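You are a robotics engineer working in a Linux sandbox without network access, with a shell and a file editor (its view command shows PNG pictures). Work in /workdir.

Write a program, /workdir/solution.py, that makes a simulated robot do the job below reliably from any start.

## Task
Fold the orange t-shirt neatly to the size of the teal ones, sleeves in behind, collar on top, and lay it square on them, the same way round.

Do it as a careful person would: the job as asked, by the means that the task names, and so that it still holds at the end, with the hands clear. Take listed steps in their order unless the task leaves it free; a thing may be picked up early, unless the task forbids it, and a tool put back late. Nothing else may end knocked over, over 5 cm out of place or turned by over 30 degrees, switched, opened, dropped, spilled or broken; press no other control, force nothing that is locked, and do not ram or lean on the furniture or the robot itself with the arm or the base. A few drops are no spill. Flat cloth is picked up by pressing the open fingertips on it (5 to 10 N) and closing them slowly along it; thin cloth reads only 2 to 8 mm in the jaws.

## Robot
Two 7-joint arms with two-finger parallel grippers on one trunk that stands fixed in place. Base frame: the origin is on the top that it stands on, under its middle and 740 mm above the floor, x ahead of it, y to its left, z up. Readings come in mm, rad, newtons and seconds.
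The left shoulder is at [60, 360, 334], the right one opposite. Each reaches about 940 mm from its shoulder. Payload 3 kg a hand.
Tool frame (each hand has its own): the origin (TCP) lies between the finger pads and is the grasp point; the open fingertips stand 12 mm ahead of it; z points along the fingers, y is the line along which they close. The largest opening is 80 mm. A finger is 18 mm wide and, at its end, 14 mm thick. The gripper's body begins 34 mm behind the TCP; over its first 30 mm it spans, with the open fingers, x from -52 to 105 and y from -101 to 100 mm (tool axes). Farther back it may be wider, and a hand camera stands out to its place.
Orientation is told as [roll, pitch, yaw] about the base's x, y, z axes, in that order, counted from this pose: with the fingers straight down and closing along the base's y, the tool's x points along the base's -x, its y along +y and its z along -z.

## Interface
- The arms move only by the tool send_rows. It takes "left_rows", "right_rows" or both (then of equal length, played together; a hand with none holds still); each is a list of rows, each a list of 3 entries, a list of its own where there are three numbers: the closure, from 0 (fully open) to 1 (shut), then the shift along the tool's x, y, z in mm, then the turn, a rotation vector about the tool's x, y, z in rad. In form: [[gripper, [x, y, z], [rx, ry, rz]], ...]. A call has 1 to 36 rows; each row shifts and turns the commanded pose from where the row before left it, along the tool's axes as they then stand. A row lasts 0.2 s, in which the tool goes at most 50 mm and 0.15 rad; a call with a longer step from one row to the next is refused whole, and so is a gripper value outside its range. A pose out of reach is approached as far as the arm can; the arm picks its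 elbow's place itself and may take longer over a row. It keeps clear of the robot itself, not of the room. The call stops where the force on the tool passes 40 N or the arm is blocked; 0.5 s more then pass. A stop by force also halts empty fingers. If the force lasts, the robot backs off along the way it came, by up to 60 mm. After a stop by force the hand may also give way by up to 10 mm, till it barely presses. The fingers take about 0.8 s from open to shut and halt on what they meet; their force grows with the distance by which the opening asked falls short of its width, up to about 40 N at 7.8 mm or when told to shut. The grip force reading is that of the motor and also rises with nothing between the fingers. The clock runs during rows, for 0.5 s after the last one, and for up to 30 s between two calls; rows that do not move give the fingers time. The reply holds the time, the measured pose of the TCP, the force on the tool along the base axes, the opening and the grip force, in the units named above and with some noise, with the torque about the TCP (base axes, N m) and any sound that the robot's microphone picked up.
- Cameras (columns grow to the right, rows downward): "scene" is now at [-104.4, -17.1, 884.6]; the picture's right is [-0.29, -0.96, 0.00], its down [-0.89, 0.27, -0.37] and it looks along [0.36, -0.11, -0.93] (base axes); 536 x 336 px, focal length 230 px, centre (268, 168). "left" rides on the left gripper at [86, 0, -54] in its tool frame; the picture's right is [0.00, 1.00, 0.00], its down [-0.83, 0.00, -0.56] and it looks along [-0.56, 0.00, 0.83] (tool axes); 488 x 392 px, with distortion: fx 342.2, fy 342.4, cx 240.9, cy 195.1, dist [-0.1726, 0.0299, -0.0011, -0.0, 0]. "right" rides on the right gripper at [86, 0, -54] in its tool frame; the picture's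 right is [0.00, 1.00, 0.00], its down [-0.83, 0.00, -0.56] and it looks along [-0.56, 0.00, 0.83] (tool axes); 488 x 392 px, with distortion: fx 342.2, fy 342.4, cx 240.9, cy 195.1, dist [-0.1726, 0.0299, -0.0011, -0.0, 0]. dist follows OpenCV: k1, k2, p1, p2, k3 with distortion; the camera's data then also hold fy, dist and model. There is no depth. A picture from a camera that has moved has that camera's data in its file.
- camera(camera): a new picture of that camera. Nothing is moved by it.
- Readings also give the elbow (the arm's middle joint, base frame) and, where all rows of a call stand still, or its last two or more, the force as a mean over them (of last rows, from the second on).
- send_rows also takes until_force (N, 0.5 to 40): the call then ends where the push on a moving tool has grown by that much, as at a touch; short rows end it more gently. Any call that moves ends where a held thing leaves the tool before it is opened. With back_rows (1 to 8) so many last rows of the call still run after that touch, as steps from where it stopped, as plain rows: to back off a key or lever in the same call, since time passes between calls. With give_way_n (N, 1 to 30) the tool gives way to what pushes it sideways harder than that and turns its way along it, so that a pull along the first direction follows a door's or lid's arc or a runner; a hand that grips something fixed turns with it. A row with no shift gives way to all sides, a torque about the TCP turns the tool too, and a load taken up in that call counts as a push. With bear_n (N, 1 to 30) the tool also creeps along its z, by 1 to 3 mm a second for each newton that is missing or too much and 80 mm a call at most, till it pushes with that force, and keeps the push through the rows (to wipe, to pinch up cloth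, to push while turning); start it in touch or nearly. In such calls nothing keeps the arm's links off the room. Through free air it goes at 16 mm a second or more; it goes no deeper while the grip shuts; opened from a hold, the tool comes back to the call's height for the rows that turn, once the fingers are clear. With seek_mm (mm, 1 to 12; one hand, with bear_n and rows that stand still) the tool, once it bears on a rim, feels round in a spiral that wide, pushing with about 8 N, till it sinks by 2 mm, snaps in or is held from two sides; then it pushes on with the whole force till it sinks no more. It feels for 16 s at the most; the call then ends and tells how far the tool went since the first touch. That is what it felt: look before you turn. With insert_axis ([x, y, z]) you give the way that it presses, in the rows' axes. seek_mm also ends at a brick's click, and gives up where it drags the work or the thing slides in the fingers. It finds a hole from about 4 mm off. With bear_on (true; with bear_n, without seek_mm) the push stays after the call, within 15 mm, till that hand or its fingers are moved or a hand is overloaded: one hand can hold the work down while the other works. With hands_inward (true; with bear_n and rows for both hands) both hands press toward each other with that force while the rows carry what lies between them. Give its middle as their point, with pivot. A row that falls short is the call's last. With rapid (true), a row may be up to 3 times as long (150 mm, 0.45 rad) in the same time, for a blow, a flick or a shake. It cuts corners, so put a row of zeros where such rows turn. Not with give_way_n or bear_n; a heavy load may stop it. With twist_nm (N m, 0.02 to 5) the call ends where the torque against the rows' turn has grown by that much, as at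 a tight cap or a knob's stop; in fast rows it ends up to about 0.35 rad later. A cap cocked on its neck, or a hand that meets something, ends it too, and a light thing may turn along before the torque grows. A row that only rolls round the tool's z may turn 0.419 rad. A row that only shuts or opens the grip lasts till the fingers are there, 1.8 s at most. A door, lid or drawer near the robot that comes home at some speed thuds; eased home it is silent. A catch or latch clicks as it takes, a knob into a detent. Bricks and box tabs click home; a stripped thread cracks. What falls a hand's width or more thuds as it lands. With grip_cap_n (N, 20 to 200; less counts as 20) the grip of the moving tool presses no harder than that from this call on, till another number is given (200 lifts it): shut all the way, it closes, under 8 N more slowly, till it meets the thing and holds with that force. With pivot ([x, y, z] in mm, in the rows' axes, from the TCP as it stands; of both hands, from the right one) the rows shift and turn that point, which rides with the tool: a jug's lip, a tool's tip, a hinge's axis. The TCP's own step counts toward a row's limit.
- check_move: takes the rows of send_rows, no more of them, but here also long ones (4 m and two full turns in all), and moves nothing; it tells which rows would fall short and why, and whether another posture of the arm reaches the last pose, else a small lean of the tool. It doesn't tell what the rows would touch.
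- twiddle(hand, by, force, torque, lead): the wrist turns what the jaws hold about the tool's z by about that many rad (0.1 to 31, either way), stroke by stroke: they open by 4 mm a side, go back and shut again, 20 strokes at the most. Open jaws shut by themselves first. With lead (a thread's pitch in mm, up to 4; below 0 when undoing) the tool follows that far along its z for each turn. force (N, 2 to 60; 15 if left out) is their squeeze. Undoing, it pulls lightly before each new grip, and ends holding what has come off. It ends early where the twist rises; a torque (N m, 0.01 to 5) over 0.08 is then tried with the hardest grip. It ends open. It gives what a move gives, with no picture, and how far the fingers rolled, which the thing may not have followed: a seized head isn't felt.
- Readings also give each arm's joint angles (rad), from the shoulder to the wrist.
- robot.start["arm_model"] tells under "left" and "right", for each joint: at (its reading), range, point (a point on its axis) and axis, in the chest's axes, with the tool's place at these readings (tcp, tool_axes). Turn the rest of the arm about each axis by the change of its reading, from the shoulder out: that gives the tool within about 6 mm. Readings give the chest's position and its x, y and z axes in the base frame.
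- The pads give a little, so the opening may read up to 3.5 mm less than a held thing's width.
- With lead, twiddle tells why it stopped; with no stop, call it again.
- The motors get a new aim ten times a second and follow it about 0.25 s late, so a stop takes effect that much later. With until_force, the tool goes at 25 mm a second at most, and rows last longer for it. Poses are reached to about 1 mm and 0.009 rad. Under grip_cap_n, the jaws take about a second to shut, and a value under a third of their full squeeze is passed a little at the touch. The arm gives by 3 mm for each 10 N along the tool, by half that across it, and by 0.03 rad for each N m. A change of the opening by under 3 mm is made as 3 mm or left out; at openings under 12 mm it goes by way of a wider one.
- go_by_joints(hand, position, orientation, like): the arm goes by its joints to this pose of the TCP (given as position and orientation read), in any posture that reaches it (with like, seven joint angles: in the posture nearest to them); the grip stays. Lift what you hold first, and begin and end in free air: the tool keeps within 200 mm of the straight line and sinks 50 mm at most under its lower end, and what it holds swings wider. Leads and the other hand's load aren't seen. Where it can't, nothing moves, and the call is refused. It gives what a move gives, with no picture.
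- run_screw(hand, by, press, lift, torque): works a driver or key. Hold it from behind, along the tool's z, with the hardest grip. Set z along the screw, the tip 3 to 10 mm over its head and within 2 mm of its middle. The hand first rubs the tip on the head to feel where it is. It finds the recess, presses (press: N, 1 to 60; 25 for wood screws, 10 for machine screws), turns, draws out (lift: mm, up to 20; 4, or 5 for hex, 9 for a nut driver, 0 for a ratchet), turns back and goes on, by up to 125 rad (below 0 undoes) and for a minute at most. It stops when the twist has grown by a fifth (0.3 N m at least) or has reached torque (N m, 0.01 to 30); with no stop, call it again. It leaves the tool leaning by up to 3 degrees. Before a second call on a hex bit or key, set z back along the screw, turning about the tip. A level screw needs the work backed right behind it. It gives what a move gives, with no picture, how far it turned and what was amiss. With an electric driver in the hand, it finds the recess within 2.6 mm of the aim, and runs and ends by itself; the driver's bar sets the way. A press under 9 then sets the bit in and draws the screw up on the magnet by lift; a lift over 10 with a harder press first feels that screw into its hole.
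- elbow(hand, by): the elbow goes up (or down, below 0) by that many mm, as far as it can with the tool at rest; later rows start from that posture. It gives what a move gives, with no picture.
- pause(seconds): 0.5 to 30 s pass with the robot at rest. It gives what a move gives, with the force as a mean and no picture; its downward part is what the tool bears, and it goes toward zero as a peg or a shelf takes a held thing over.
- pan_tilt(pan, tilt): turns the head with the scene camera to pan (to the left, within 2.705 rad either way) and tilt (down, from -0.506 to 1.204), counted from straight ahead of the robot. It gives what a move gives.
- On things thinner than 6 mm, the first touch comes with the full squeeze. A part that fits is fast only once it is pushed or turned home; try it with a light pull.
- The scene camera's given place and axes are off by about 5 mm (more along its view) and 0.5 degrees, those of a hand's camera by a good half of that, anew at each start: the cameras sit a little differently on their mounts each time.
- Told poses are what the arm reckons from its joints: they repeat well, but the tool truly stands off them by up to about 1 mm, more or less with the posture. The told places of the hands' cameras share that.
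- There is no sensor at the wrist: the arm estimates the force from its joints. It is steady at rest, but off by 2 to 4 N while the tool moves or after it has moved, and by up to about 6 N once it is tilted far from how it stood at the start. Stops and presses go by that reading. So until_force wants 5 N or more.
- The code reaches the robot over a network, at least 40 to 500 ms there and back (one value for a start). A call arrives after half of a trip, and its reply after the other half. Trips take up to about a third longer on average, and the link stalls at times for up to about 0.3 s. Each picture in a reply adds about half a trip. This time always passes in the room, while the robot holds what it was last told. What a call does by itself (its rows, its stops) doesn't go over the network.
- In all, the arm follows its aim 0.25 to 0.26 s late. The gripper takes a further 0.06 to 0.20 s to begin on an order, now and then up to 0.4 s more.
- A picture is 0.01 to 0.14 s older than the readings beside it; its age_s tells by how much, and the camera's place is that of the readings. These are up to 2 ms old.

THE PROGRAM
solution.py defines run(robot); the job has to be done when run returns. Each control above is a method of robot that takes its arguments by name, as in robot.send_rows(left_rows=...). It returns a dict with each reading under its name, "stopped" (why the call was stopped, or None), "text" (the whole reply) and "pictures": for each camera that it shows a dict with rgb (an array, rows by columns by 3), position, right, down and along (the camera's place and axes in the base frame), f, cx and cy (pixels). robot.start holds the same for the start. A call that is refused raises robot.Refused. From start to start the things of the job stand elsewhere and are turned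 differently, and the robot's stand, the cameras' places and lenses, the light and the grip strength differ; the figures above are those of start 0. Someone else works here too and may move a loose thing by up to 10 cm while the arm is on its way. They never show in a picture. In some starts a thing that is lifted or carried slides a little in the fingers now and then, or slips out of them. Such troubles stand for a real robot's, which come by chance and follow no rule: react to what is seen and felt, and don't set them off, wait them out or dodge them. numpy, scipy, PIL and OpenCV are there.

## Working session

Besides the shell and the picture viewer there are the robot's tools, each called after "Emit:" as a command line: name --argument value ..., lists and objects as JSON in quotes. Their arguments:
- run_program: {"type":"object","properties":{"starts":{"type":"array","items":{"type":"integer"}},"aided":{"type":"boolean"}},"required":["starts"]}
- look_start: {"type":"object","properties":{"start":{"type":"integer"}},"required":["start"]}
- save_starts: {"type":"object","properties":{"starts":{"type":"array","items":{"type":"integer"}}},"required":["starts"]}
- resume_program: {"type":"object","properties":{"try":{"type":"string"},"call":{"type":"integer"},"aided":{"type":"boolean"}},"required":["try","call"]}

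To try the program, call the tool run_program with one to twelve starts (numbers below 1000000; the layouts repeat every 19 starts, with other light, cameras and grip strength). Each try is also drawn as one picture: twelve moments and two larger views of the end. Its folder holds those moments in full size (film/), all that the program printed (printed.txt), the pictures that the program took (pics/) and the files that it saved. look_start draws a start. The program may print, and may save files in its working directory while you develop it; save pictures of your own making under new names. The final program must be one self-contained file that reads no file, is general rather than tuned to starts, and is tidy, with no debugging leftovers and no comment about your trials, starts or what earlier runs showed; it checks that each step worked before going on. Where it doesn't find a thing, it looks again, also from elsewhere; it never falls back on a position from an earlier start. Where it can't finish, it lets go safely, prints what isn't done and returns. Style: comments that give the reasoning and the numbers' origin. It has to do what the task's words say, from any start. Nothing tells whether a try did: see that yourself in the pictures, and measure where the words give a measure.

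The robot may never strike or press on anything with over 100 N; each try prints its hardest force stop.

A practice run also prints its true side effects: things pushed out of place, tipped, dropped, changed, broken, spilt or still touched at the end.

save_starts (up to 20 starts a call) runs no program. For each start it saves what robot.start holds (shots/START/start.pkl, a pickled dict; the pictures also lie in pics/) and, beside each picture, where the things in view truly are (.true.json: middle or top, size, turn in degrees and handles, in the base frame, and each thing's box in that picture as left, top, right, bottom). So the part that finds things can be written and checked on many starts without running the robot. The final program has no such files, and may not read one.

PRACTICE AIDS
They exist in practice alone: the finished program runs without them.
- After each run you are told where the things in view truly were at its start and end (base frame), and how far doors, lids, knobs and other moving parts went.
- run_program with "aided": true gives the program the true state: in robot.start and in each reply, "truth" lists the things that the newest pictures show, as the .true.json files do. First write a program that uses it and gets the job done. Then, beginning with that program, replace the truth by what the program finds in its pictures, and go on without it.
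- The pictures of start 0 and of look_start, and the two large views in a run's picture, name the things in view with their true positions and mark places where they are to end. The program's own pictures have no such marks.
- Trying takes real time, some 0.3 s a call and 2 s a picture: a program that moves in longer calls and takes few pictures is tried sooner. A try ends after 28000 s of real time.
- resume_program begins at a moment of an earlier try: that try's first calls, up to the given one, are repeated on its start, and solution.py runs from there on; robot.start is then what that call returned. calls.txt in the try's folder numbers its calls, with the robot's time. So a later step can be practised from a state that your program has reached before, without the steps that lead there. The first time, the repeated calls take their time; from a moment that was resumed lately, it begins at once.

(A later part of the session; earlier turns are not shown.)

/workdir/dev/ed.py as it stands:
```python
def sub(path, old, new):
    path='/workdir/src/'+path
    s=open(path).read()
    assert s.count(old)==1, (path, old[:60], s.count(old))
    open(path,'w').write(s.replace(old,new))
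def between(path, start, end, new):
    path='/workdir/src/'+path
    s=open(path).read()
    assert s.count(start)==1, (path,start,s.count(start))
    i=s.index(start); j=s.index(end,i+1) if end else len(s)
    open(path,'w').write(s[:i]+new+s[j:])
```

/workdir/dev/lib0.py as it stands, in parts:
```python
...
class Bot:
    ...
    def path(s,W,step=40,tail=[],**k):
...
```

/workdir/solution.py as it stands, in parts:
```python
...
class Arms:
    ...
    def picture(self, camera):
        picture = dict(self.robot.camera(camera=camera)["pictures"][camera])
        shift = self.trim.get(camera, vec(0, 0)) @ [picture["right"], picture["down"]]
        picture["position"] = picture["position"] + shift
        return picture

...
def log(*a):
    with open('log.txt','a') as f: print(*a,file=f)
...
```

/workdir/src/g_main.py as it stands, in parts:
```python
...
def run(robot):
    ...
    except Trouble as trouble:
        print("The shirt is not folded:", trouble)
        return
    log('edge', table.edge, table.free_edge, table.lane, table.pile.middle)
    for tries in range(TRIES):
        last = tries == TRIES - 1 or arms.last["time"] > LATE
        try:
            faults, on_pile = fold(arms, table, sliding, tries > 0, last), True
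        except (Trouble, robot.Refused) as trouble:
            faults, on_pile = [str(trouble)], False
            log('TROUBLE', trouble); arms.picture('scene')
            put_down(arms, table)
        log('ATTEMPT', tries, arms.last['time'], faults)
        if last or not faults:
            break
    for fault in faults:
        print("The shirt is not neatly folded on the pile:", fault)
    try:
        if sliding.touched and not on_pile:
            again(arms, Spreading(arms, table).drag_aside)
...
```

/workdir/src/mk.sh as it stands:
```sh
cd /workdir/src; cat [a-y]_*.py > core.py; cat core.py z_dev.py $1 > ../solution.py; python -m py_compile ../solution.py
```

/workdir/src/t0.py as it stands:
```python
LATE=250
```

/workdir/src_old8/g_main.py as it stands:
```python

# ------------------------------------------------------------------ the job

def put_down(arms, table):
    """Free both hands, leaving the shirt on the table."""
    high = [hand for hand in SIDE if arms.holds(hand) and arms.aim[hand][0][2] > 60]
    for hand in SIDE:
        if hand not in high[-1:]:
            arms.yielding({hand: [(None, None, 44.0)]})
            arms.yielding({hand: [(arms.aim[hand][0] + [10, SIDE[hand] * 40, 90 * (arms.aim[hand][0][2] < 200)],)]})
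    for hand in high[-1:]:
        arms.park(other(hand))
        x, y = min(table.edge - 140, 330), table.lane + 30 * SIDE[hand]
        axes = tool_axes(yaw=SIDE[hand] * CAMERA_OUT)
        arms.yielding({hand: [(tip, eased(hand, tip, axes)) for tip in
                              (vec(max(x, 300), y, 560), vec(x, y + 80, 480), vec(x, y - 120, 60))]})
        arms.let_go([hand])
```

```bash
cd /workdir/src; cat c_arms.py d_spread.py
```

```text
# ------------------------------------------------------------------ moving

class Arms:
    """Turns waypoints into rows and keeps track of what the hands were told."""

    def __init__(self, robot):
        self.robot = robot
        self.last = robot.start
        self.aim = {hand: self.pose(hand) for hand in SIDE}
        self.told = {hand: self.gap(hand) if self.gap(hand) > 20 else 0.0 for hand in SIDE}
        self.trim = {}  # how far a camera is off its told place, along its right and down

    def pose(self, hand):
        axes = tool_axes(*self.last[hand + "_orientation"])
        return vec(*self.last[hand + "_position"]) + TIP * axes[:, 2], axes

    def gap(self, hand):
        return self.last[hand + "_finger_gap"]

    def holds(self, hand):
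        """Shut on nothing the jaws read 0; on one fold of this cloth, over 1 mm."""
        return self.told[hand] == 0 and 0.6 < self.gap(hand) < 20

    def picture(self, camera):
        picture = dict(self.robot.camera(camera=camera)["pictures"][camera])
        shift = self.trim.get(camera, vec(0, 0)) @ [picture["right"], picture["down"]]
        picture["position"] = picture["position"] + shift
        return picture

    def _steps(self, ways, pace):
        """Cut waypoints (tip, axes, opening, least rows; None keeps) into rows."""
        now = {hand: (*self.aim[hand], self.told[hand]) for hand in ways}
        steps = {hand: [] for hand in ways}
        for points in zip(*ways.values()):
            count, legs = 1, {}
            for hand, point in zip(ways, points):
                *goal, least = (list(point) + [None] * 3)[:4]
                tip, axes, opening = (old if new is None else new for old, new in zip(now[hand], goal))
                tip = vec(*tip)
                turn = Rotation.from_matrix(now[hand][1].T @ axes).as_rotvec()
                count = max(count, least or 1, norm(tip - now[hand][0]) / pace, norm(turn) / 0.14)
                legs[hand] = (now[hand], tip, turn, opening)
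                now[hand] = (tip, axes, opening)
            count = int(np.ceil(count))
            for hand, ((tip0, axes0, opening0), tip, turn, opening) in legs.items():
                for part in np.arange(1, count + 1) / count:
                    steps[hand].append((tip0 + (tip - tip0) * part,
                                        axes0 @ Rotation.from_rotvec(turn * part).as_matrix(),
                                        opening0 + (opening - opening0) * part))
        return steps

    def _rows(self, hand, steps):
        tip0, axes0 = self.aim[hand]
        rows = []
        for tip, axes, opening in steps:
            shift = tip - TIP * axes[:, 2] - (tip0 - TIP * axes0[:, 2])
            rows.append([float(np.clip(1 - opening / 80, 0, 1)), (axes0.T @ shift).tolist(),
                         Rotation.from_matrix(axes0.T @ axes).as_rotvec().tolist()])
            tip0, axes0 = tip, axes
        return rows

    def can(self, ways):
        steps = self._steps(ways, 1e4)
        reply = self.robot.check_move(**{hand + "_rows": self._rows(hand, s[:36]) for hand, s in steps.items()})
        return "every row is in reach" in reply["text"]

    def move(self, ways, pace=44, slack=12, **options):
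        """Follow the waypoints of one hand or both, at `pace` mm a row."""
        steps = self._steps(ways, pace)
        while any(steps.values()):
            part = {hand: s[:36] for hand, s in steps.items()}
            steps = {hand: s[36:] for hand, s in steps.items()}
            self.last = self.robot.send_rows(**{hand + "_rows": self._rows(hand, s) for hand, s in part.items()},
                                             **options)
            miss = max(norm(self.pose(hand)[0] - s[-1][0]) for hand, s in part.items())
            for hand, s in part.items():
                self.aim[hand], self.told[hand] = s[-1][:2], s[-1][2]
            if self.last["stopped"] or miss > slack:
                for hand in part:
                    self.aim[hand] = self.pose(hand)
                raise Trouble(self.last["stopped"] or "a hand fell short of its goal")

    def carry(self, ways, pace=36):
        self.move(ways, pace, slack=25)
        if not all(self.holds(hand) for hand in ways):
            raise Trouble("the cloth slipped out of the fingers")

    def rise(self, hand):
        """Get a low hand up into free air; where the arm is cramped, away from its shoulder."""
        for away in (0, 50, 110):
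            tip, axes = self.aim[hand]
            if tip[2] > 100:
                return
            if away:
                self.raise_elbow(hand)
            tip = vec(*(tip[:2] + away * unit(tip[:2] - SHOULDER[hand])), 150)
            self.yielding({hand: [(tip, eased(hand, tip, axes))]})

    def raise_elbow(self, hand):
        if self.last[hand + "_elbow"][2] < 560:
            try:
                self.last = self.robot.elbow(hand=hand, by=200)
            except self.robot.Refused:
                pass

    def jump(self, hand, tip, axes):
        """Go through free air by the joints, into the elbow-up posture."""
        self.rise(hand)
        tip = vec(*tip)
        try:
            self.last = self.robot.go_by_joints(
                hand=hand, position=(tip - TIP * axes[:, 2]).tolist(),
                orientation=Rotation.from_matrix(axes @ DOWN).as_euler("xyz").tolist(),
                like=posture(hand, tip, axes))
        except self.robot.Refused:
            return False
        there = norm(self.pose(hand)[0] - tip) < 10
        self.aim[hand] = (tip, axes) if there else self.pose(hand)
        return there

    def park(self, hand):
        """Out to the hand's own side, clear of the other arm and of its camera's view."""
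        tip = vec(440, SIDE[hand] * 480, 320)
        if norm(self.pose(hand)[0] - tip) > 20:
            self.jump(hand, tip, tool_axes(yaw=-SIDE[hand] * 0.5))

    def grips(self, hand, place, across, yaw):
        """Tool axes that close level along a direction at a place, nearest to a yaw first."""
        found = []
        for turned in (heading(across) - np.pi / 2, heading(across) + np.pi / 2):
            toward = left_of(across) * np.sign(left_of(across) @ (place - SHOULDER[hand]))
            # Near the other arm's shoulder, the wrist leans away from that too.
            beyond = place - SHOULDER[other(hand)]
            least = np.clip((290 - norm(beyond)) / 170, 0, 0.45) * (toward @ unit(beyond) > 0.5)
            axes = eased(hand, (*place, 40), tool_axes(yaw=turned), toward, least)
            joints = posture(hand, (*place, 0), axes)
            # The camera stands out 105 mm, 66 mm behind the fingertips: it has to
            # clear the table and the head's mast.
            camera = vec(*place, 0) + 105 * axes[:, 0] - 66 * axes[:, 2]
            if joints[3] < 3.0 and camera[2] > 22 and axes[2, 2] < -0.8 and -3.0 < joints[6] < 1.7:
                found.append((abs(wrap(turned - yaw)) + 9 * (norm(camera[:2]) < 110), axes))
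        return [axes for _, axes in sorted(found, key=lambda pair: pair[0])]

    def hover(self, hand, place, across, yaw=None, turns=(0, 0.35, -0.35, 0.7, -0.7, 1.1, -1.1, 1.57)):
        """Bring a hand over a place, closing along a direction or as near to it as it can."""
        yaw = SIDE[hand] * CAMERA_OUT if yaw is None else yaw
        for turn in turns:
            for axes in self.grips(hand, place, way(heading(across) + turn), yaw):
                if self.jump(hand, (*place, 130), axes) and self.can({hand: [((*place, 0),)]}):
                    return
        raise Trouble("the %s hand can't reach the cloth there" % hand)

    def yielding(self, ways, pace=44, **options):
        """A move in touch with the cloth, where a stop by force does no harm."""
        try:
            self.move(ways, pace, **options)
        except Trouble:
            pass

    def press(self, places, opening, floor=0.0):
        """From above: set the open fingertips on the cloth with 5 to 10 N.

        The arm gives 3 mm for 10 N, so a goal level with the table presses about
        right; where the force has not risen the hand goes a little deeper.
        """
        level = {hand: floor + 1 + 9 * abs(self.aim[hand][1][2, 0]) + opening / 2 * abs(self.aim[hand][1][2, 1])
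                 for hand in places}
        self.move({hand: [((*p, level[hand] + 50), None, opening), ((*p, level[hand] + 14),)]
                   for hand, p in places.items()})
        free = {hand: self.last[hand + "_ft_force"][2] for hand in places}
        self.yielding({hand: [((*p, level[hand]), None, None, 3), (None,)] for hand, p in places.items()})
        for _ in range(2):
            light = {hand: self.last[hand + "_ft_force"][2] - free[hand] < 3 for hand in places}
            if any(light.values()) and not self.last["stopped"]:
                self.yielding({hand: [(self.aim[hand][0] - [0, 0, 2 * light[hand]],), (None,)] for hand in places})

    def shut(self, hands):
        for _ in range(3):  # a stop by force halts the fingers, so they are told again
            self.yielding({hand: [(None, None, 0.0)] for hand in hands})
            if max(self.gap(hand) for hand in hands) < 16:
                break
        if not all(self.holds(hand) for hand in hands):
            raise Missed("a pinch came up empty")

    def pinch(self, places, opening, floor=0.0):
        self.press(places, opening, floor)
        self.shut(places)

    def scoop(self, hand, place, inward, opening, floor=0.0):
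        """Pinch an edge with the inner finger standing still, so that it pins the cloth."""
        self.press({hand: place}, opening, floor)
        self.yielding({hand: [(self.aim[hand][0] + [*((opening / 2 - 6) * inward), -1], None, 12.0, 5),
                              (None, None, 0.0)]})
        if self.last["stopped"] or not self.holds(hand):
            self.shut([hand])

    def let_go(self, hands, opening=44.0):
        """Open, and rise clear of the cloth, a little toward each hand's own side."""
        self.yielding({hand: [(None, None, opening)] for hand in hands})
        self.move({hand: [(self.aim[hand][0] + [10, SIDE[hand] * 20, 90], None, opening)] for hand in hands}, slack=40)


# ------------------------------------------------------------- the table

# The flat shirt, as its pictures measure it: from the collar to the hem, across
# the body, and between the places where two hands pinch its cuffs.
LENGTH, WIDTH, CUFF_SPAN = 450.0, 320.0, 430.0
PILE_TOP = 42.0  # two shirts of 21 mm
AHEAD = vec(1, 0)


class Table:
    """What is known of the place of work, and the ways to look at it."""

    def __init__(self, arms):
        self.arms = arms
        self.edge, self.free_edge, self.wall = 480.0, False, np.inf
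        self.pile = self.home = None
        self.cloth_outline = np.zeros((0, 2))  # as last seen
        self.side = 1    # of the pile: left or right
        self.lane = 0.0  # y of the line along which the shirt is laid out

    def view_from(self, hand, x, y, z, height=3.0):
        """Look straight down from a hand; a pitch of 0.59 undoes its camera's slant."""
        arms = self.arms
        if not arms.holds(other(hand)):
            arms.park(other(hand))
        # The fingers go 105 mm beyond the place, out of the way; the camera stands 35 mm short of them.
        swing = heading(vec(x, y) - SHOULDER[hand])
        yaw = swing if SIDE[hand] * swing > 0 else 0.0
        out = max(norm(vec(x, y) + 105 * way(yaw) - SHOULDER[hand]), 340)
        tip = vec(*(SHOULDER[hand] + out * unit(vec(x, y) + 105 * way(yaw) - SHOULDER[hand])), z)
        axes = tool_axes(pitch=0.59, yaw=yaw)
        if norm(arms.pose(hand)[0] - tip) > 30 and not arms.jump(hand, tip, axes):
            arms.park(hand)
            arms.jump(hand, tip, axes)
        return View(arms.picture(hand), height)

    def cloth_in(self, view):
        return Patch(view.orange & (PLACES[..., 0] > -120) & (PLACES[..., 0] < self.edge + 40))

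    def look(self, hand, y=None, height=3.0):
        """A view of the whole lane, and the shirt in it."""
        view = self.view_from(hand, max(self.edge - 175, 215), self.lane if y is None else y, 440, height)
        cloth = self.cloth_in(view)
        if cloth.area < 8000:
            raise Trouble("the shirt is not where it was laid")
        return view, cloth

    def trim_camera(self, view):
        """Look again from the same place, turned by a quarter: a camera that is off shows the heap elsewhere."""
        arms, first = self.arms, view.picture
        height = arms.aim["right"][0][2]
        yaws = heading(first["down"]) + vec(1.5, -1.2, 1.0, -0.8)
        if not any(arms.jump("right", (*(first["position"][:2] + 35 * way(yaw)), height), tool_axes(pitch=0.59, yaw=yaw))
                   for yaw in yaws):
            return view
        view, second = View(arms.picture("right")), view
        axes = [np.array([v.picture["right"][:2], v.picture["down"][:2]]).T for v in (view, second)]
        error = np.linalg.solve(axes[0] - axes[1], self.cloth_in(view).middle - self.cloth_in(second).middle)
        log('trim', error)
        if norm(error) > 10:  # no mount is that far off: the heap has been moved
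            return view
        arms.trim["right"] = -error
        return View(arms.picture("right"))

    def floor(self, place):
        return PILE_TOP if self.pile.outside(place) < 0 else 0.0

    def find_shirt(self):
        """Search the table, then look from right above, where a heap's height doesn't shift its outline."""
        for hand, y in (("right", 0), ("right", -250), ("left", 300), ("left", 560)):
            cloth = self.cloth_in(self.view_from(hand, 270, y, 440))
            if cloth.area > 8000:
                hand = "right" if cloth.middle[1] < 230 else "left"
                view = self.view_from(hand, max(cloth.middle[0], 195), cloth.middle[1],
                                      380 + 60 * (cloth.area > 45000), 3 + self.floor(cloth.middle))
                if hand == "right" and hand not in self.arms.trim and not self.floor(cloth.middle):
                    view = self.trim_camera(view)
                return view, self.cloth_in(view)
        raise Trouble("the orange shirt is nowhere to be seen")

    def find_pile(self, expected=None, loaded=False):
        """Search from where it should be, until a view from above shows all of it."""
        tries = [vec(300, 430), vec(180, 600), vec(280, 100), vec(250, -200), vec(300, -430)]
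        if self.pile:
            tries.insert(0, self.pile.middle)
        if expected is not None:
            tries.insert(0, expected[:2])
        for place in tries:
            for _ in range(2):
                view = self.view_from("left" if place[1] > 60 else "right", *place, 400, PILE_TOP - 10 + 15 * loaded)
                teal = Patch(view.teal | view.orange & loaded)
                if teal.area < 4000:
                    break
                whole = view.seen[morph(teal.mask, cv2.MORPH_DILATE, 6)].all()
                if whole and teal.area > 27000 and norm(teal.middle - place) < 130:
                    self.pile = Box(teal, -way(expected[2]) if loaded else None)
                    if loaded:  # the orange collar hides the teal one's hollow and shifts the middle
                        self.pile.middle -= np.clip((self.pile.length - 215) / 2, 0, 15) * self.pile.top
                    return
                place = teal.middle
        raise Trouble("the teal shirts are nowhere to be seen")

    def farthest_pile(self):
        """The x up to which the pile's middle is safe: over the table, and with room for a hand behind it."""
        return self.edge - (54 if self.free_edge else 115)

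    def survey(self):
        """Find the pile, the table's far edge, and a lane with room for the sleeves."""
        self.arms.robot.pan_tilt(pan=0.0, tilt=1.15)
        for hand, (tip, _) in self.arms.aim.items():  # a hand may start close to a wall
            if tip[0] > 480:
                self.arms.yielding({hand: [((480, tip[1], max(tip[2], 250)),)]})
        self.find_pile()
        self.home = pose_of(self.pile)
        view = self.view_from("right", 290, 0, 440, 0)
        self.edge, self.free_edge = View(self.arms.picture("scene"), 0).far_edge()
        closer, free = view.far_edge()  # the head's camera errs by up to 25 mm
        self.edge = closer if free and abs(closer - self.edge) < 45 else self.edge - 20
        if not self.free_edge:
            self.wall, self.edge = self.edge, self.edge - 100  # the gripper's body has to stay off the wall
        # Both hands work best before the robot's middle, so the lane leaves that to the pile,
        # as far as the table is deep enough for an arm to work right before its own shoulder.
        self.side = 1 if self.pile.middle[1] > 0 else -1
        self.lane = -self.side * float(np.interp(self.edge, [350, 400, 450, 490], [0, 35, 60, 100]))

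    def check_unmoved(self, hand, cloth, place):
        """The hovering hand has to see the cloth around a place as it was seen before."""
        view = View(self.arms.picture(hand))
        near = view.seen & (np.linalg.norm(PLACES - place, axis=-1) < 50) & (view.light > np.log(45))
        near &= ~morph(cloth.mask, cv2.MORPH_GRADIENT, 10)
        if near.sum() > 100 and np.mean(view.orange[near] != cloth.mask[near]) > 0.3:
            raise Missed("the shirt has been moved")


def again(arms, step, *values):
    """Do a step that begins with a look; after a missed pinch, let go and do it anew."""
    for _ in range(2):
        try:
            return step(*values)
        except Missed:
            arms.let_go([hand for hand in SIDE if arms.aim[hand][0][2] < 100])
    return step(*values)


def side_by_side(arms, points, origin, turn=0.0, rolls=(0.0, 0.0), tilt=0.0):
    """Waypoints (along, half span, height, least lean) for two hands that close along a line.

    The line starts at `origin` and heads by `turn`. The cameras point outward;
    `rolls` part the left and the right wrist over a narrow span, and the left
    hand is higher than the right one by `tilt`.
    """
    ways, ahead = {hand: [] for hand in SIDE}, way(turn)
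    last = {hand: arms.aim[hand][0] for hand in SIDE}
    for along, half, height, *least in points:
        goal = {hand: vec(*(along * ahead + side * half * left_of(ahead)), height + side * tilt / 2) + origin
                for hand, side in SIDE.items()}
        count = int(np.ceil(max(max(norm(goal[h] - last[h]) for h in SIDE), 1) / 108))
        for (hand, side), roll in zip(SIDE.items(), rolls):
            upright = lean(side * left_of(ahead), roll) @ tool_axes(yaw=turn + side * CAMERA_OUT)
            for part in np.arange(1, count + 1) / count:
                tip = last[hand] + (goal[hand] - last[hand]) * part
                ways[hand].append((tip, eased(hand, tip, upright, ahead, *least)))
        last = goal
    return ways


# ------------------------------------------------- from a heap to a flat shirt

class Spreading:
    """Cuff, other cuff, hem: each hold shows the corners for the next one."""

    def __init__(self, arms, table):
        self.arms, self.table = arms, table
        self.misses = 0

    def run(self):
        self.take_cuffs()
        self.lay_by_cuffs()
        self.lay_by_hem(again(self.arms, self.take_hem))

    def take(self, hand, cloth, place, across, opening):
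        self.arms.hover(hand, place, across)
        self.table.check_unmoved(hand, cloth, place)
        self.arms.pinch({hand: place}, opening, self.table.floor(place))

    def take_corner(self, cloth, corner):
        """Pinch across the last 16 mm of a corner (more after a miss), so that no other layer comes along.

        A fingertip that stands on a thick fold would pass over the thin corner,
        so the hand is turned till both stand as far from the cloth as they can.
        """
        inward = cloth.inward(corner, 30)
        place, room = corner + (7 + 5 * self.misses) * inward, ndimage.distance_transform_edt(~cloth.mask)
        room -= ndimage.distance_transform_edt(cloth.mask)

        def clearance(across):
            return min(at(room, place + u * across + v * left_of(across)) for u in (-32, -20, 20, 32) for v in (-9, 9))

        ways = [way(heading(inward) + np.pi / 2 + turn) for turn in (0, 0.1, -0.1, 0.2, -0.2, 0.3, -0.3, 0.4, -0.4)]
        self.misses = min(self.misses + 1, 3)
        self.take("right", cloth, place, max(ways, key=clearance), 36)
        self.misses = 0

    def take_loose_corner(self):
        """The corner of a heap that is most likely a cuff's or the hem's: far out and stitched."""
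        view, cloth = self.table.find_shirt()
        corners = cloth.corners()
        if not len(corners):
            corners = np.arange(len(cloth.outline))
        stitched = ndimage.maximum_filter1d(stitching(view, cloth), 29, mode="wrap")[corners]
        score = np.linalg.norm(cloth.outline[corners] - cloth.middle, axis=1) + 250 * np.minimum(stitched, 0.05)
        self.take_corner(cloth, cloth.outline[corners[np.argmax(score)]])

    def draw_out(self, twist):
        """Hang the shirt from the right hand and drag it out along the table into a wedge."""
        arms, table = self.arms, self.table
        x, lane = min(table.edge - 140, 330), max(table.lane, -70)
        start, end = vec(x, lane + 120, 500), vec(340, lane - 300, 60)
        top = vec(max(x, 300), lane + 70, 570)  # from a cuff to the far hem corner is 535 mm
        points = [(tip, eased("right", tip, tool_axes(yaw=np.pi / 2 + twist)))
                  for tip in (top, start, (start + end) / 2, end)]
        arms.carry({"right": [(arms.aim["right"][0] + [0, 0, 110],), points[0], (None, None, None, 3)] + points[1:]}, 42)
        return end[:2]

    def stretch(self):
        """Drag the wedge on till all of it slides: its farthest corner then trails alone."""
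        arms = self.arms
        tip, axes = arms.aim["right"]
        arms.carry({"right": [(tip + [0, -100, 50], axes), (tip + [0, -200, 10], axes)]})
        held = arms.aim["right"][0][:2]
        _, cloth = self.table.look("left", held[1] + 400)
        arms.park("left")
        return cloth, cloth.outline[np.argmax(np.linalg.norm(cloth.outline - held, axis=1))]

    def drag_aside(self):
        """Pull the shirt off the pile, or out of whatever state a failed try left, by a pinch well inside it."""
        arms, table = self.arms, self.table
        _, cloth = table.find_shirt()
        depth = CELL * ndimage.distance_transform_edt(cloth.mask & (PLACES[..., 0] < table.edge))
        level = np.minimum(depth, abs(table.pile.outside(PLACES)) - 10)  # both fingers on the pile, or off it
        places = places_of(level >= min(level.max(), 35))
        place = places[np.argmin(np.linalg.norm(places - [300, table.lane], axis=1))]
        arms.park("left")
        arms.hover("right", place, AHEAD)
        arms.move({"right": [((*place, table.floor(place) + 55), None, 50.0)]})
        # How many layers lie here is not known, so the touch is felt for.
        arms.yielding({"right": [((*place, table.floor(place) + 1),)]}, 10, until_force=8)
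        arms.shut(["right"])
        self.draw_out(0.0)
        arms.let_go(["right"])

    def take_cuffs(self):
        """Get the cuffs so that the shirt's front will face away from the robot.

        Dragged by a cuff, the shirt lies open with the print about 240 mm from
        the hand, and the other cuff as far beyond it on the collar's side. If that
        side is the near one, the left hand takes that cuff; if not, the right hand
        changes to it. Any other hold leads to a cuff by way of the farthest corners.
        """
        arms, twist, drags = self.arms, -0.25, 0
        again(arms, self.take_loose_corner)
        for _ in range(12):
            held, drags = self.draw_out(twist), drags + 1
            view, cloth = self.table.look("left", held[1] + 340)
            kite, tail = view.kite(cloth)
            by_cuff = tail is not None and abs(tail[0]) > 0.7 and 195 < norm(kite - held) < 300
            if by_cuff:
                corner = cloth.extreme(vec(-0.8 * np.sign(tail[0]), 1))
                by_cuff = norm(corner - kite) > 185  # or the sleeve has rolled under
            log('wedge', kite, tail, by_cuff and corner, twist)
            if by_cuff and tail[0] > 0:
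                inward = cloth.inward(corner, 35)
                try:
                    return self.take("left", cloth, corner + 15 * inward, inward, 34)
                except Missed:
                    arms.let_go(["left"])
                    arms.park("left")
                    continue
            arms.park("left")
            if not by_cuff and drags < 3 and (kite is None or 195 < norm(kite - held) < 300):
                # Turn the print to the top, or toward the wedge's middle, and drag again.
                if kite is not None:
                    twist += 0.5 * np.sign(kite[0] - cloth.middle[0])
                elif drags == 1:
                    twist = -2.6
                else:
                    drags = 3
                if drags < 3:
                    continue
            twist, drags = -0.25, 0
            if not by_cuff:
                cloth, corner = self.stretch()
            arms.let_go(["right"])
            try:
                self.take_corner(cloth, corner)
            except Missed:
                arms.let_go(["right"])
                again(arms, self.take_loose_corner)
        raise Trouble("no second sleeve shows")

    def inward_path(self, half, length, goal):
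        """Waypoints that drag a hanging cloth in till its end lies at x = goal.

        Over a free edge the end is first dipped and drawn up over it, so that it
        trails; short of a wall it is set down where it hangs.
        """
        table = self.table
        near = max(nearest_x(abs(table.lane) + half) + 30, 185)
        taut = (near, half, height_for(goal - near, length))
        if not table.free_edge:
            return [(goal, half, length - 10), (goal - 60, half, height_for(60, length) - 10), taut]
        low = max(taut[2], length - 170)
        return [(table.edge + 60, half, length - 100), (table.edge - 40, half, low - 30), taut]

    def lay_by_cuffs(self):
        """Stretch the shirt between its cuffs and lay it down with its hem flat near the far edge."""
        arms, table = self.arms, self.table
        half, out = CUFF_SPAN / 2, table.edge + (60 if table.free_edge else -30)
        arms.carry(side_by_side(arms, [(min(out, 400), half - 25, 330), (out - 40, half, 430), (out, half, 400)],
                                (0, table.lane, 0)), 42)
        path = self.inward_path(half, 365, table.edge - 30)  # the hem hangs up to 365 mm under the cuffs
        x = nearest_x(abs(table.lane) + 100) + 20
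        arms.carry(side_by_side(arms, path + [(x + 35, 130, path[-1][2] * 0.7), (x, 100, 50)], (0, table.lane, 0)))
        arms.let_go(SIDE)

    def take_hem(self):
        arms, table = self.arms, self.table
        _, cloth = table.look("right")
        corners = {hand: cloth.extreme(unit((1.3, side))) for hand, side in SIDE.items()}
        hem = corners["left"] - corners["right"]
        line = np.linspace(corners["right"], corners["left"], 30)
        stray = np.linalg.norm(line[:, None] - cloth.outline[None], axis=-1).min(1).max()
        if abs(norm(hem) - WIDTH) > 75 or stray > 35 or abs(hem[0]) > 110:
            raise Trouble("the hem does not lie open")
        inward = {hand: cloth.inward(corner) for hand, corner in corners.items()}
        places = {hand: corners[hand] + 19 * inward[hand] for hand in SIDE}
        for hand in ("right", "left"):
            arms.hover(hand, places[hand], inward[hand])
        table.check_unmoved("left", cloth, places["left"])
        arms.pinch(places, 36)
        return min(norm(places["left"] - places["right"]) / 2 + 4, WIDTH / 2 - 12)

    def lay_by_hem(self, half):
        """Hang the shirt from its hem and lay it on its front, collar and sleeves flat and far.

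        The table is shorter than the shirt, so the hem's end is let down in loose
        folds near the robot; the last hang will shake these out.
        """
        arms, table = self.arms, self.table
        out, goal, length = table.edge + (60 if table.free_edge else -20), table.edge - 20, LENGTH - 25
        x = min(out, 430)
        arms.carry(side_by_side(arms, [(x, half, 120), (x, half, 510), (out, half, 500)], (0, table.lane, 0)), 42)
        path = self.inward_path(half, length, goal)
        if table.free_edge:  # drawn low and far over the edge, the sleeves open out
            path[:2] = [(out, half, 200), (out - 90, half, 70), (max(out - 200, 270), half, 70)]
        x = nearest_x(abs(table.lane) + 120) + 10
        arms.carry(side_by_side(arms, path + [(x, 120, height_for(goal - x, length)), (x, 120, 55)], (0, table.lane, 0)))
        arms.let_go(SIDE, 36.0)
```

```bash
cd /workdir/src; cat f_slide.py z_dev.py
```

```text
# -------------------------------------------------------- sliding the pile

HALF = vec(112, 93)  # of the pile: along it and across it
# For each side (collar, right, fold, left): the distance from the pile's middle at which the fingers
# meet it, their opening, and how far to the right and to the left of its middle they can stand on it.
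# At the collar they go, shut, into the hollow between the two peaks.
BEARING = ((112, 0.0, 0, 0), (93, 80.0, -45, 32), (97, 80.0, -28, 28), (88, 80.0, -32, 45))
# What stands on the table: both arms' feet, round in front and wider behind, and the mast's.
FEET = np.array([SHOULDER[hand] + offset for hand in SIDE for offset in
                 [72 * way(angle) for angle in np.arange(-1.2, 1.3, 0.3)] + [(x, y) for x in (10, -60, -130) for y in (-92, 92)]]
                + [(37, y) for y in (-40, 0, 40)])
LEFT_TURN = np.array([[0, 1], [-1, 0]])


def pose_of(box):
    """x, y and the heading from the collar to the fold."""
    return vec(*box.middle, heading(-box.top))


def within(pose, goal, slack):
    return bool((abs(vec(*(pose - goal)[:2], wrap(pose[2] - goal[2]))) < slack).all())


def room_round(poses, places):
    """The least distance between the pile at some poses and some places."""
    offset = places[None] - poses[:, None, :2]
    cos, sin = np.cos(poses[:, 2:]), np.sin(poses[:, 2:])
    along, across = offset[..., 0] * cos + offset[..., 1] * sin, offset[..., 1] * cos - offset[..., 0] * sin
    return np.maximum(abs(along) - HALF[0], abs(across) - HALF[1]).min()


def strain(hand, fingers, wrists):
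    """A low wrist is at ease 290 to 650 mm from its shoulder; the arm has to keep off the other one and the mast."""
    out = np.linalg.norm(wrists - SHOULDER[hand], axis=1)
    room = np.linalg.norm(np.vstack([fingers, wrists]) - SHOULDER[other(hand)], axis=1).min()
    mast = np.linalg.norm(wrists, axis=1).min()
    if out.min() < 226 or out.max() > 780 or room < 190 or mast < 135:
        return np.inf
    return 2 * max(290 - out.min(), 0) + max(out.max() - 650, 0) + 3 * max(220 - mast, 0)


class Push:
    """Two open fingers drive the pile by one of its four sides, along an even arc.

    They slip along the side, so the pile goes square to it, like a cart. The push
    is stable if friction's line of action runs between the fingertips; on a bend
    that line lies outward by 0.7 deep^2 times the curvature.
    """

    def __init__(self, start, side, chord, turn):
        self.start, self.side, self.chord, self.turn = start, side, chord, turn
        self.deep, self.opening, *self.bearing = BEARING[side]
        self.line = -0.7 * self.deep ** 2 * turn / max(chord, 1e-3)
        spread = 4 + self.opening / 5
        self.steerable = chord > 12 and self.bearing[0] - spread < self.line < self.bearing[1] + spread
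        self.end = self.at(1.0) if self.steerable else None

    def at(self, part):
        chord = self.chord * part * np.sinc(part * self.turn / 2 / np.pi) / np.sinc(self.turn / 2 / np.pi)
        return self.start + [*(chord * way(self.start[2] + self.side * np.pi / 2 + part * self.turn / 2)), part * self.turn]

    def price(self, table, obstacles, barred):
        """Choose the hand, its lean and its place on the side; infinite if anything is in the way."""
        poses, best = np.array([self.at(part) for part in np.linspace(0, 1, int(self.chord / 30) + 2)]), np.inf
        if (room_round(poses, obstacles) < min(12, room_round(np.array([self.start, table.home]), obstacles) - 3)
                or poses[:, 0].max() > max(table.farthest_pile(), self.start[0]) + 8
                or abs(poses[:, 1]).max() > max(abs(table.home[1]), 360) + 70):
            return best
        self.poses = np.vstack([poses[:1], poses])
        ahead = np.stack([way(pose[2] + self.side * np.pi / 2) for pose in self.poses])
        aside = ahead @ LEFT_TURN
        hands = [hand for hand in SIDE if not any(
            (hand, self.side) == failed[:2] and norm(failed[2] - self.start[:2]) < 45 for failed in barred)]
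        for shift in set(np.clip(self.line + vec(0, -22, 22), *self.bearing)):
            tips = self.poses[:, :2] - (self.deep + 9) * ahead + shift * aside
            tips[0] -= 32 * ahead[0]  # the fingers come down clear of the side
            fingers = np.vstack([tips + u * (self.opening / 2 + 10) * aside for u in (-1, 0, 1)])
            if np.linalg.norm(fingers[:, None] - obstacles, axis=-1).min() < 20:
                continue
            # Shut fingers may lean sideways too, which keeps the wrist away from its shoulder.
            for tilt, roll in [(tilt, roll) for tilt in (0.45, 0.3) for roll in ((0,) if self.opening else (0, 0.35, -0.35))]:
                wrists = tips + 219 * (np.sin(roll) * aside - np.sin(tilt) * ahead)
                if wrists[:, 0].min() < -150 or wrists[:, 0].max() + 70 > table.wall:
                    continue
                for hand in hands:
                    price = (200 + self.chord + 2 * abs(self.line - shift) + self.line ** 2 / 20 + 100 * abs(roll)
                             + strain(hand, fingers, wrists))
                    if price < best:
                        best, self.hand, self.tips, self.tilt, self.roll = price, hand, tips, tilt, roll
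        return best

    def waypoints(self):
        """The hand's way, for each of the two ways round that its last joint allows, the easier first.

        The wrist trails, so that only the fingertips touch, and their lowest corner stays 2 mm
        over the table: higher up they would ride on the lower shirt's round edge and pin it.
        """
        height, choices = 2 + 9 * np.sin(self.tilt) + 14 * abs(self.roll), []
        for flip in (0, np.pi):
            points, joints = [], []
            for tip, pose in zip(self.tips, self.poses):
                ahead = way(pose[2] + self.side * np.pi / 2)
                axes = lean(left_of(ahead), self.roll) @ lean(-ahead, self.tilt) @ tool_axes(yaw=heading(ahead) + flip)
                points.append((vec(*tip, height), axes))
                # The last joint turns 2.85 rad either way from -0.8; trailing across the arm's plane takes up to 0.6 of that.
                across = SIDE[self.hand] * left_of(unit(tip - SHOULDER[self.hand])) @ ahead
                joints.append(posture(self.hand, *points[-1])[6] + 0.8 + 0.6 * across)
            if np.ptp(joints) < np.pi:
                choices.append((np.abs(joints).max() + 0.5 * (flip == 0), points))  # behind, the camera hangs low
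        return [points for _, points in sorted(choices, key=lambda choice: choice[0])]


def aloft(hand, tip, axes, ahead):
    """Two waypoints up from the table, for a hand that has the pile `ahead` of it.

    Rising, the wrist nears its shoulder; so it also draws away to where it has room, 340 mm from it.
    """
    out = (tip - 219 * axes[:, 2])[:2] - SHOULDER[hand]
    away = unit(out - max(out @ ahead, 0) * ahead) * max(340 - norm(out), 0)
    return [((*(tip[:2] + away / 2), 55), axes), ((*(tip[:2] + away), 125), axes)]


def routes(start, goal, slack):
    """One push that ends near a pose, and pairs of pushes that end on it."""
    turn, offset = wrap(goal[2] - start[2]), goal[:2] - start[:2]
    for side in range(4):
        for bend in turn + slack[2] * vec(0, -0.25, 0.25, -0.5, 0.5):
            push = Push(start, side, offset @ way(start[2] + side * np.pi / 2 + bend / 2), bend)
            if push.steerable and within(push.end, goal, 0.6 * slack):
                yield [push]
        for bend in {turn, *np.round(np.arange(-1.8, 1.81, 0.15), 2)}:
            for then in range(4):
                first, second = start[2] + side * np.pi / 2 + bend / 2, start[2] + then * np.pi / 2 + (bend + turn) / 2
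                if abs(np.sin(second - first)) > 0.05:
                    chords = vec(-offset @ left_of(way(second)), offset @ left_of(way(first))) / np.sin(second - first)
                    route = [Push(start, side, chords[0], bend)]
                    if route[0].steerable:
                        route.append(Push(route[0].end, then, chords[1], turn - bend))
                        if route[1].steerable:
                            yield route


class Sliding:
    """The teal shirts are stiff, so they slide as one, and what lies on them rides along."""

    def __init__(self, arms, table):
        self.arms, self.table = arms, table
        self.touched = False

    def lack(self):
        """The sleeves reach 250 mm from the lane's middle, the gripper that takes one 90 mm more."""
        table = self.table
        return 330 - (table.side * (table.pile.corners()[:, 1] - table.lane)).min()

    def out_of_lane(self):
        table, pose = self.table, pose_of(self.table.pile)
        x = np.clip(pose[0], 310, table.farthest_pile() - 20)
        self.to(vec(x, table.lane + table.side * 455, np.clip(pose[2], -0.05, 0.05)), vec(40, 28, 0.2))

    def beside(self, neck):
        """Bring the pile, its collar toward the robot, as near to the strip as that lets it."""
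        table = self.table
        goal = vec(min(table.farthest_pile() - 4, 345), neck[1] + table.side * 218, -0.03 * table.side)
        while room_round(goal + [[0, 0, 0], [-60, 0, 0]], table.cloth_outline) < 26:
            goal[1] += table.side * 4
        self.to(goal, vec(22, 17, 0.18))

    def home(self, loaded):
        """Back to where the pile lay; by up to 20 mm farther from the robot's feet, so that the shirt stays clear of them."""
        if self.touched:
            home = self.table.home
            shift = np.clip(45 - room_round(home[None], FEET), 0, 20)
            goals = [home + [*(shift * way(angle)), 0] for angle in np.arange(0, 6.2, np.pi / 8)]
            self.to(max(goals, key=lambda goal: room_round(goal[None], FEET)), vec(22 - shift / 4, 22 - shift / 3, 0.24), loaded)

    def to(self, goal, slack, loaded=False):
        """Push and look by turns, till the pile's x, y and heading are within `slack` of a pose."""
        table, barred = self.table, []
        obstacles = FEET if loaded else np.vstack([FEET, table.cloth_outline[::5]])
        if not self.touched:  # someone may have moved it since the first look
            table.find_pile()
            table.home = pose_of(table.pile)
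        for tries in range(16):
            pose = pose_of(table.pile)
            log('pile', pose.round(2).tolist(), 'goal', goal.round(2).tolist(), table.pile.length.round(), table.pile.width.round())
            if within(pose, goal, slack * (1.6 if len(barred) > 1 or tries > 9 else 1)):
                return
            push = self.plan(pose, goal, slack, obstacles, barred)
            expected = self.drive(push)
            if expected is not None:
                self.touched = True
                table.find_pile(expected, loaded)
            if norm(table.pile.middle - pose[:2]) < 6:
                barred.append((push.hand, push.side, pose[:2]))
        raise Trouble("the pile can't be slid into place")

    def plan(self, start, goal, slack, obstacles, barred):
        """The first push of the cheapest way there.

        A best-first search over a few standard pushes; from each pose that it
        reaches, one or two pushes more may end on the goal.
        """
        best, queue, seen = (np.inf, None), [(0.0, 0, 0.0, start, [])], set()
        for _ in range(40):
            if not queue or queue[0][0] > best[0] - 200:
                break
            _, _, spent, pose, before = heapq.heappop(queue)
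            for route in routes(pose, goal, slack):
                price = spent + sum(200 + push.chord for push in route)
                for push in route:
                    if price < best[0]:
                        price += push.price(self.table, obstacles, barred) - 200 - push.chord
                if price < best[0]:
                    best = (price, before + route)
            for push in (Push(pose, side, chord, chord * curve) for side in range(4) for chord in (45, 90, 160, 250)
                         for curve in (-1 / 120, -1 / 300, 0, 1 / 300, 1 / 120)):
                if push.steerable and spent + 900 < best[0]:
                    cell, price = tuple(np.rint(push.end / [25, 25, 0.15])), spent + push.price(self.table, obstacles, barred)
                    if price < np.inf and cell not in seen:
                        seen.add(cell)
                        guess = 400 + norm(push.end[:2] - goal[:2]) + 700 * max(abs(wrap(push.end[2] - goal[2])) - 0.5, 0)
                        heapq.heappush(queue, (price + guess, len(seen), price, push.end, before + [push]))
        if best[1] is None:
            raise Trouble("there is no way to slide the pile")
        log('route', round(best[0]), [(p.hand[0], p.side, p.tilt, p.roll, round(p.chord), p.end.round(2).tolist()) for p in best[1]])
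        return best[1][0]

    def drive(self, push):
        """Make a push, or as much of it as the arm can, and tell where the pile should be then.

        Over more than 280 mm the elbow would fall behind, and shut fingers don't
        hold the pile straight for more than 140; so long pushes are made in parts.
        """
        arms, hand = self.arms, push.hand
        arms.park(other(hand))
        most = 1 / np.ceil(push.chord / (280 if push.opening else 140))
        for part in (most, most / 2):
            for points in push.waypoints():
                last = 1 + int(np.ceil(part * (len(points) - 2)))
                first_ahead, ahead = (way(push.poses[i][2] + push.side * np.pi / 2) for i in (0, last))
                (start, axes), (half_up, above) = points[0], aloft(hand, *points[0], first_ahead)
                descent = [(*half_up, push.opening), ((*start[:2], 22),), (start, None, None, 2)]

                def retreat(tip, axes):
                    tip = tip - [*(25 * ahead), -8]
                    return [(tip, axes, max(push.opening, 44.0), 2)] + aloft(hand, tip, axes, ahead)

                if arms.jump(hand, *above) and arms.can({hand: descent + points[1:last + 1] + retreat(*points[last])}):
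                    arms.yielding({hand: descent})
                    if not arms.last["stopped"]:
                        arms.yielding({hand: points[1:last + 1]}, 24, **({"until_force": 18} if push.roll else {}))
                    arms.yielding({hand: retreat(*arms.aim[hand])})
                    return push.poses[last]
        return None

# ---- development only
import time as _t
def log(*a):
    with open('log.txt','a') as f: print(*a,file=f)
class Spy:
    def __init__(s,r): s._r=r; s.start=r.start; s.Refused=r.Refused; s.t0=_t.time()
    def __getattr__(s,n):
        f=getattr(s._r,n)
        def g(**k):
            t0=getattr(s,'_t',0) if '_t' in s.__dict__ else 0
            try: L=f(**k)
            except s._r.Refused as e: log('REFUSED',n,k.get('hand'),np.round(k.get('position',0)),str(e)[:160]); raise
            if 'time' in L: s._t=L['time']
            if n=='send_rows' and all(len(v)==1 and v[0][0]==1 for v in k.values()): log('SHUT %.1f'%(L['time']-t0), ' | '.join(l[:200] for l in L['text'].split('\n') if not l.startswith(('left_','right_','chest','head','time')))[:500])
            if n=='camera':
                for t in L.get('truth') or []:
                    if 'orange' in t['name']: log('pic',k['camera'],[[int(x) for x in p] for p in t['own_corners']],t['neck'],t['lies_open'],t['top_z'])
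                    elif 'teal' in t['name']: log('  teal',t['centre'],t['yaw'])
            elif n=='check_move':
                if 'every row is in reach' not in L['text']: log('CANT',L['text'][:250].replace('\n',' '))
            else:
                hs=[h for h in SIDE if h+'_rows' in k or k.get('hand')==h]
                def one(h):
                    q=L[h+'_joint angles']; R=tool_axes(*L[h+'_orientation'])
                    return '%s %s F%.0f g%.1f u%.0f q%s'%(h[0],np.round(vec(*L[h+'_position'])+12*R[:,2]).astype(int),L[h+'_ft_force'][2],L[h+'_finger_gap'],-10+316*np.sin(q[1])*np.cos(q[0]),np.round(q,1))
                log('jump' if n=='go_by_joints' else n[:4],'t=%.1f r=%.0f'%(L['time'],_t.time()-s.t0),*map(one,hs),(L['stopped'] or '')[:90],*[l[:230] for l in L['text'].split('\n') if 'short' in l])
            return L
        return g
```

```bash
cd /workdir/src; python - <<'E'
import sys; sys.path.insert(0,'../dev')
from ed import *
sub('g_main.py','''        except (Trouble, robot.Refused) as trouble:
            faults, on_pile = [str(trouble)], False
            log('TROUBLE', trouble); arms.picture('scene')
''','''        except Exception as trouble:
            faults, on_pile = [str(trouble)], False
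            log('TROUBLE', trouble, '' if isinstance(trouble, Trouble) else __import__('traceback').format_exc()); arms.picture('scene')
''')
E
sh mk.sh t0.py; cat > /workdir/dev/undef.py <<'E'
import ast,builtins,sys
src=open(sys.argv[1]).read(); t=ast.parse(src)
import symtable
top=symtable.symtable(src,'x','exec'); G={s.get_name() for s in top.get_symbols() if s.is_assigned() or s.is_imported() or s.is_namespace()}
used=set()
def walk(tb):
    for s in tb.get_symbols():
        if s.is_global() and s.is_referenced():
            used.add(s.get_name())
            if s.get_name() not in G and not hasattr(builtins,s.get_name()): print('UNDEF',tb.get_name(),s.get_name())
        elif s.is_local() and s.is_assigned() and not s.is_referenced() and tb.get_type()=='function' and not s.get_name().startswith('_') and not any(s.get_name() in c.get_identifiers() for c in tb.get_children()): print('unused local',tb.get_name(),s.get_name())
    for c in tb.get_children(): walk(c)
walk(top)
print('unused globals',G-used)
meth={n.name for c in ast.walk(t) if isinstance(c,ast.ClassDef) for n in c.body if isinstance(n,ast.FunctionDef)}
attrs={n.attr for n in ast.walk(t) if isinstance(n,ast.Attribute)}
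print('unused methods',{m for m in meth-attrs if not m.startswith('__')})
E
python /workdir/dev/undef.py ../solution.py
```

```text
unused local __init__ even
unused local press level
unused local press free
unused local side_by_side along
unused local side_by_side half
unused local side_by_side height
unused local lay_upper_half back
unused local stroke axes
unused local put_down axes
unused globals {'run'}
unused methods set()
```

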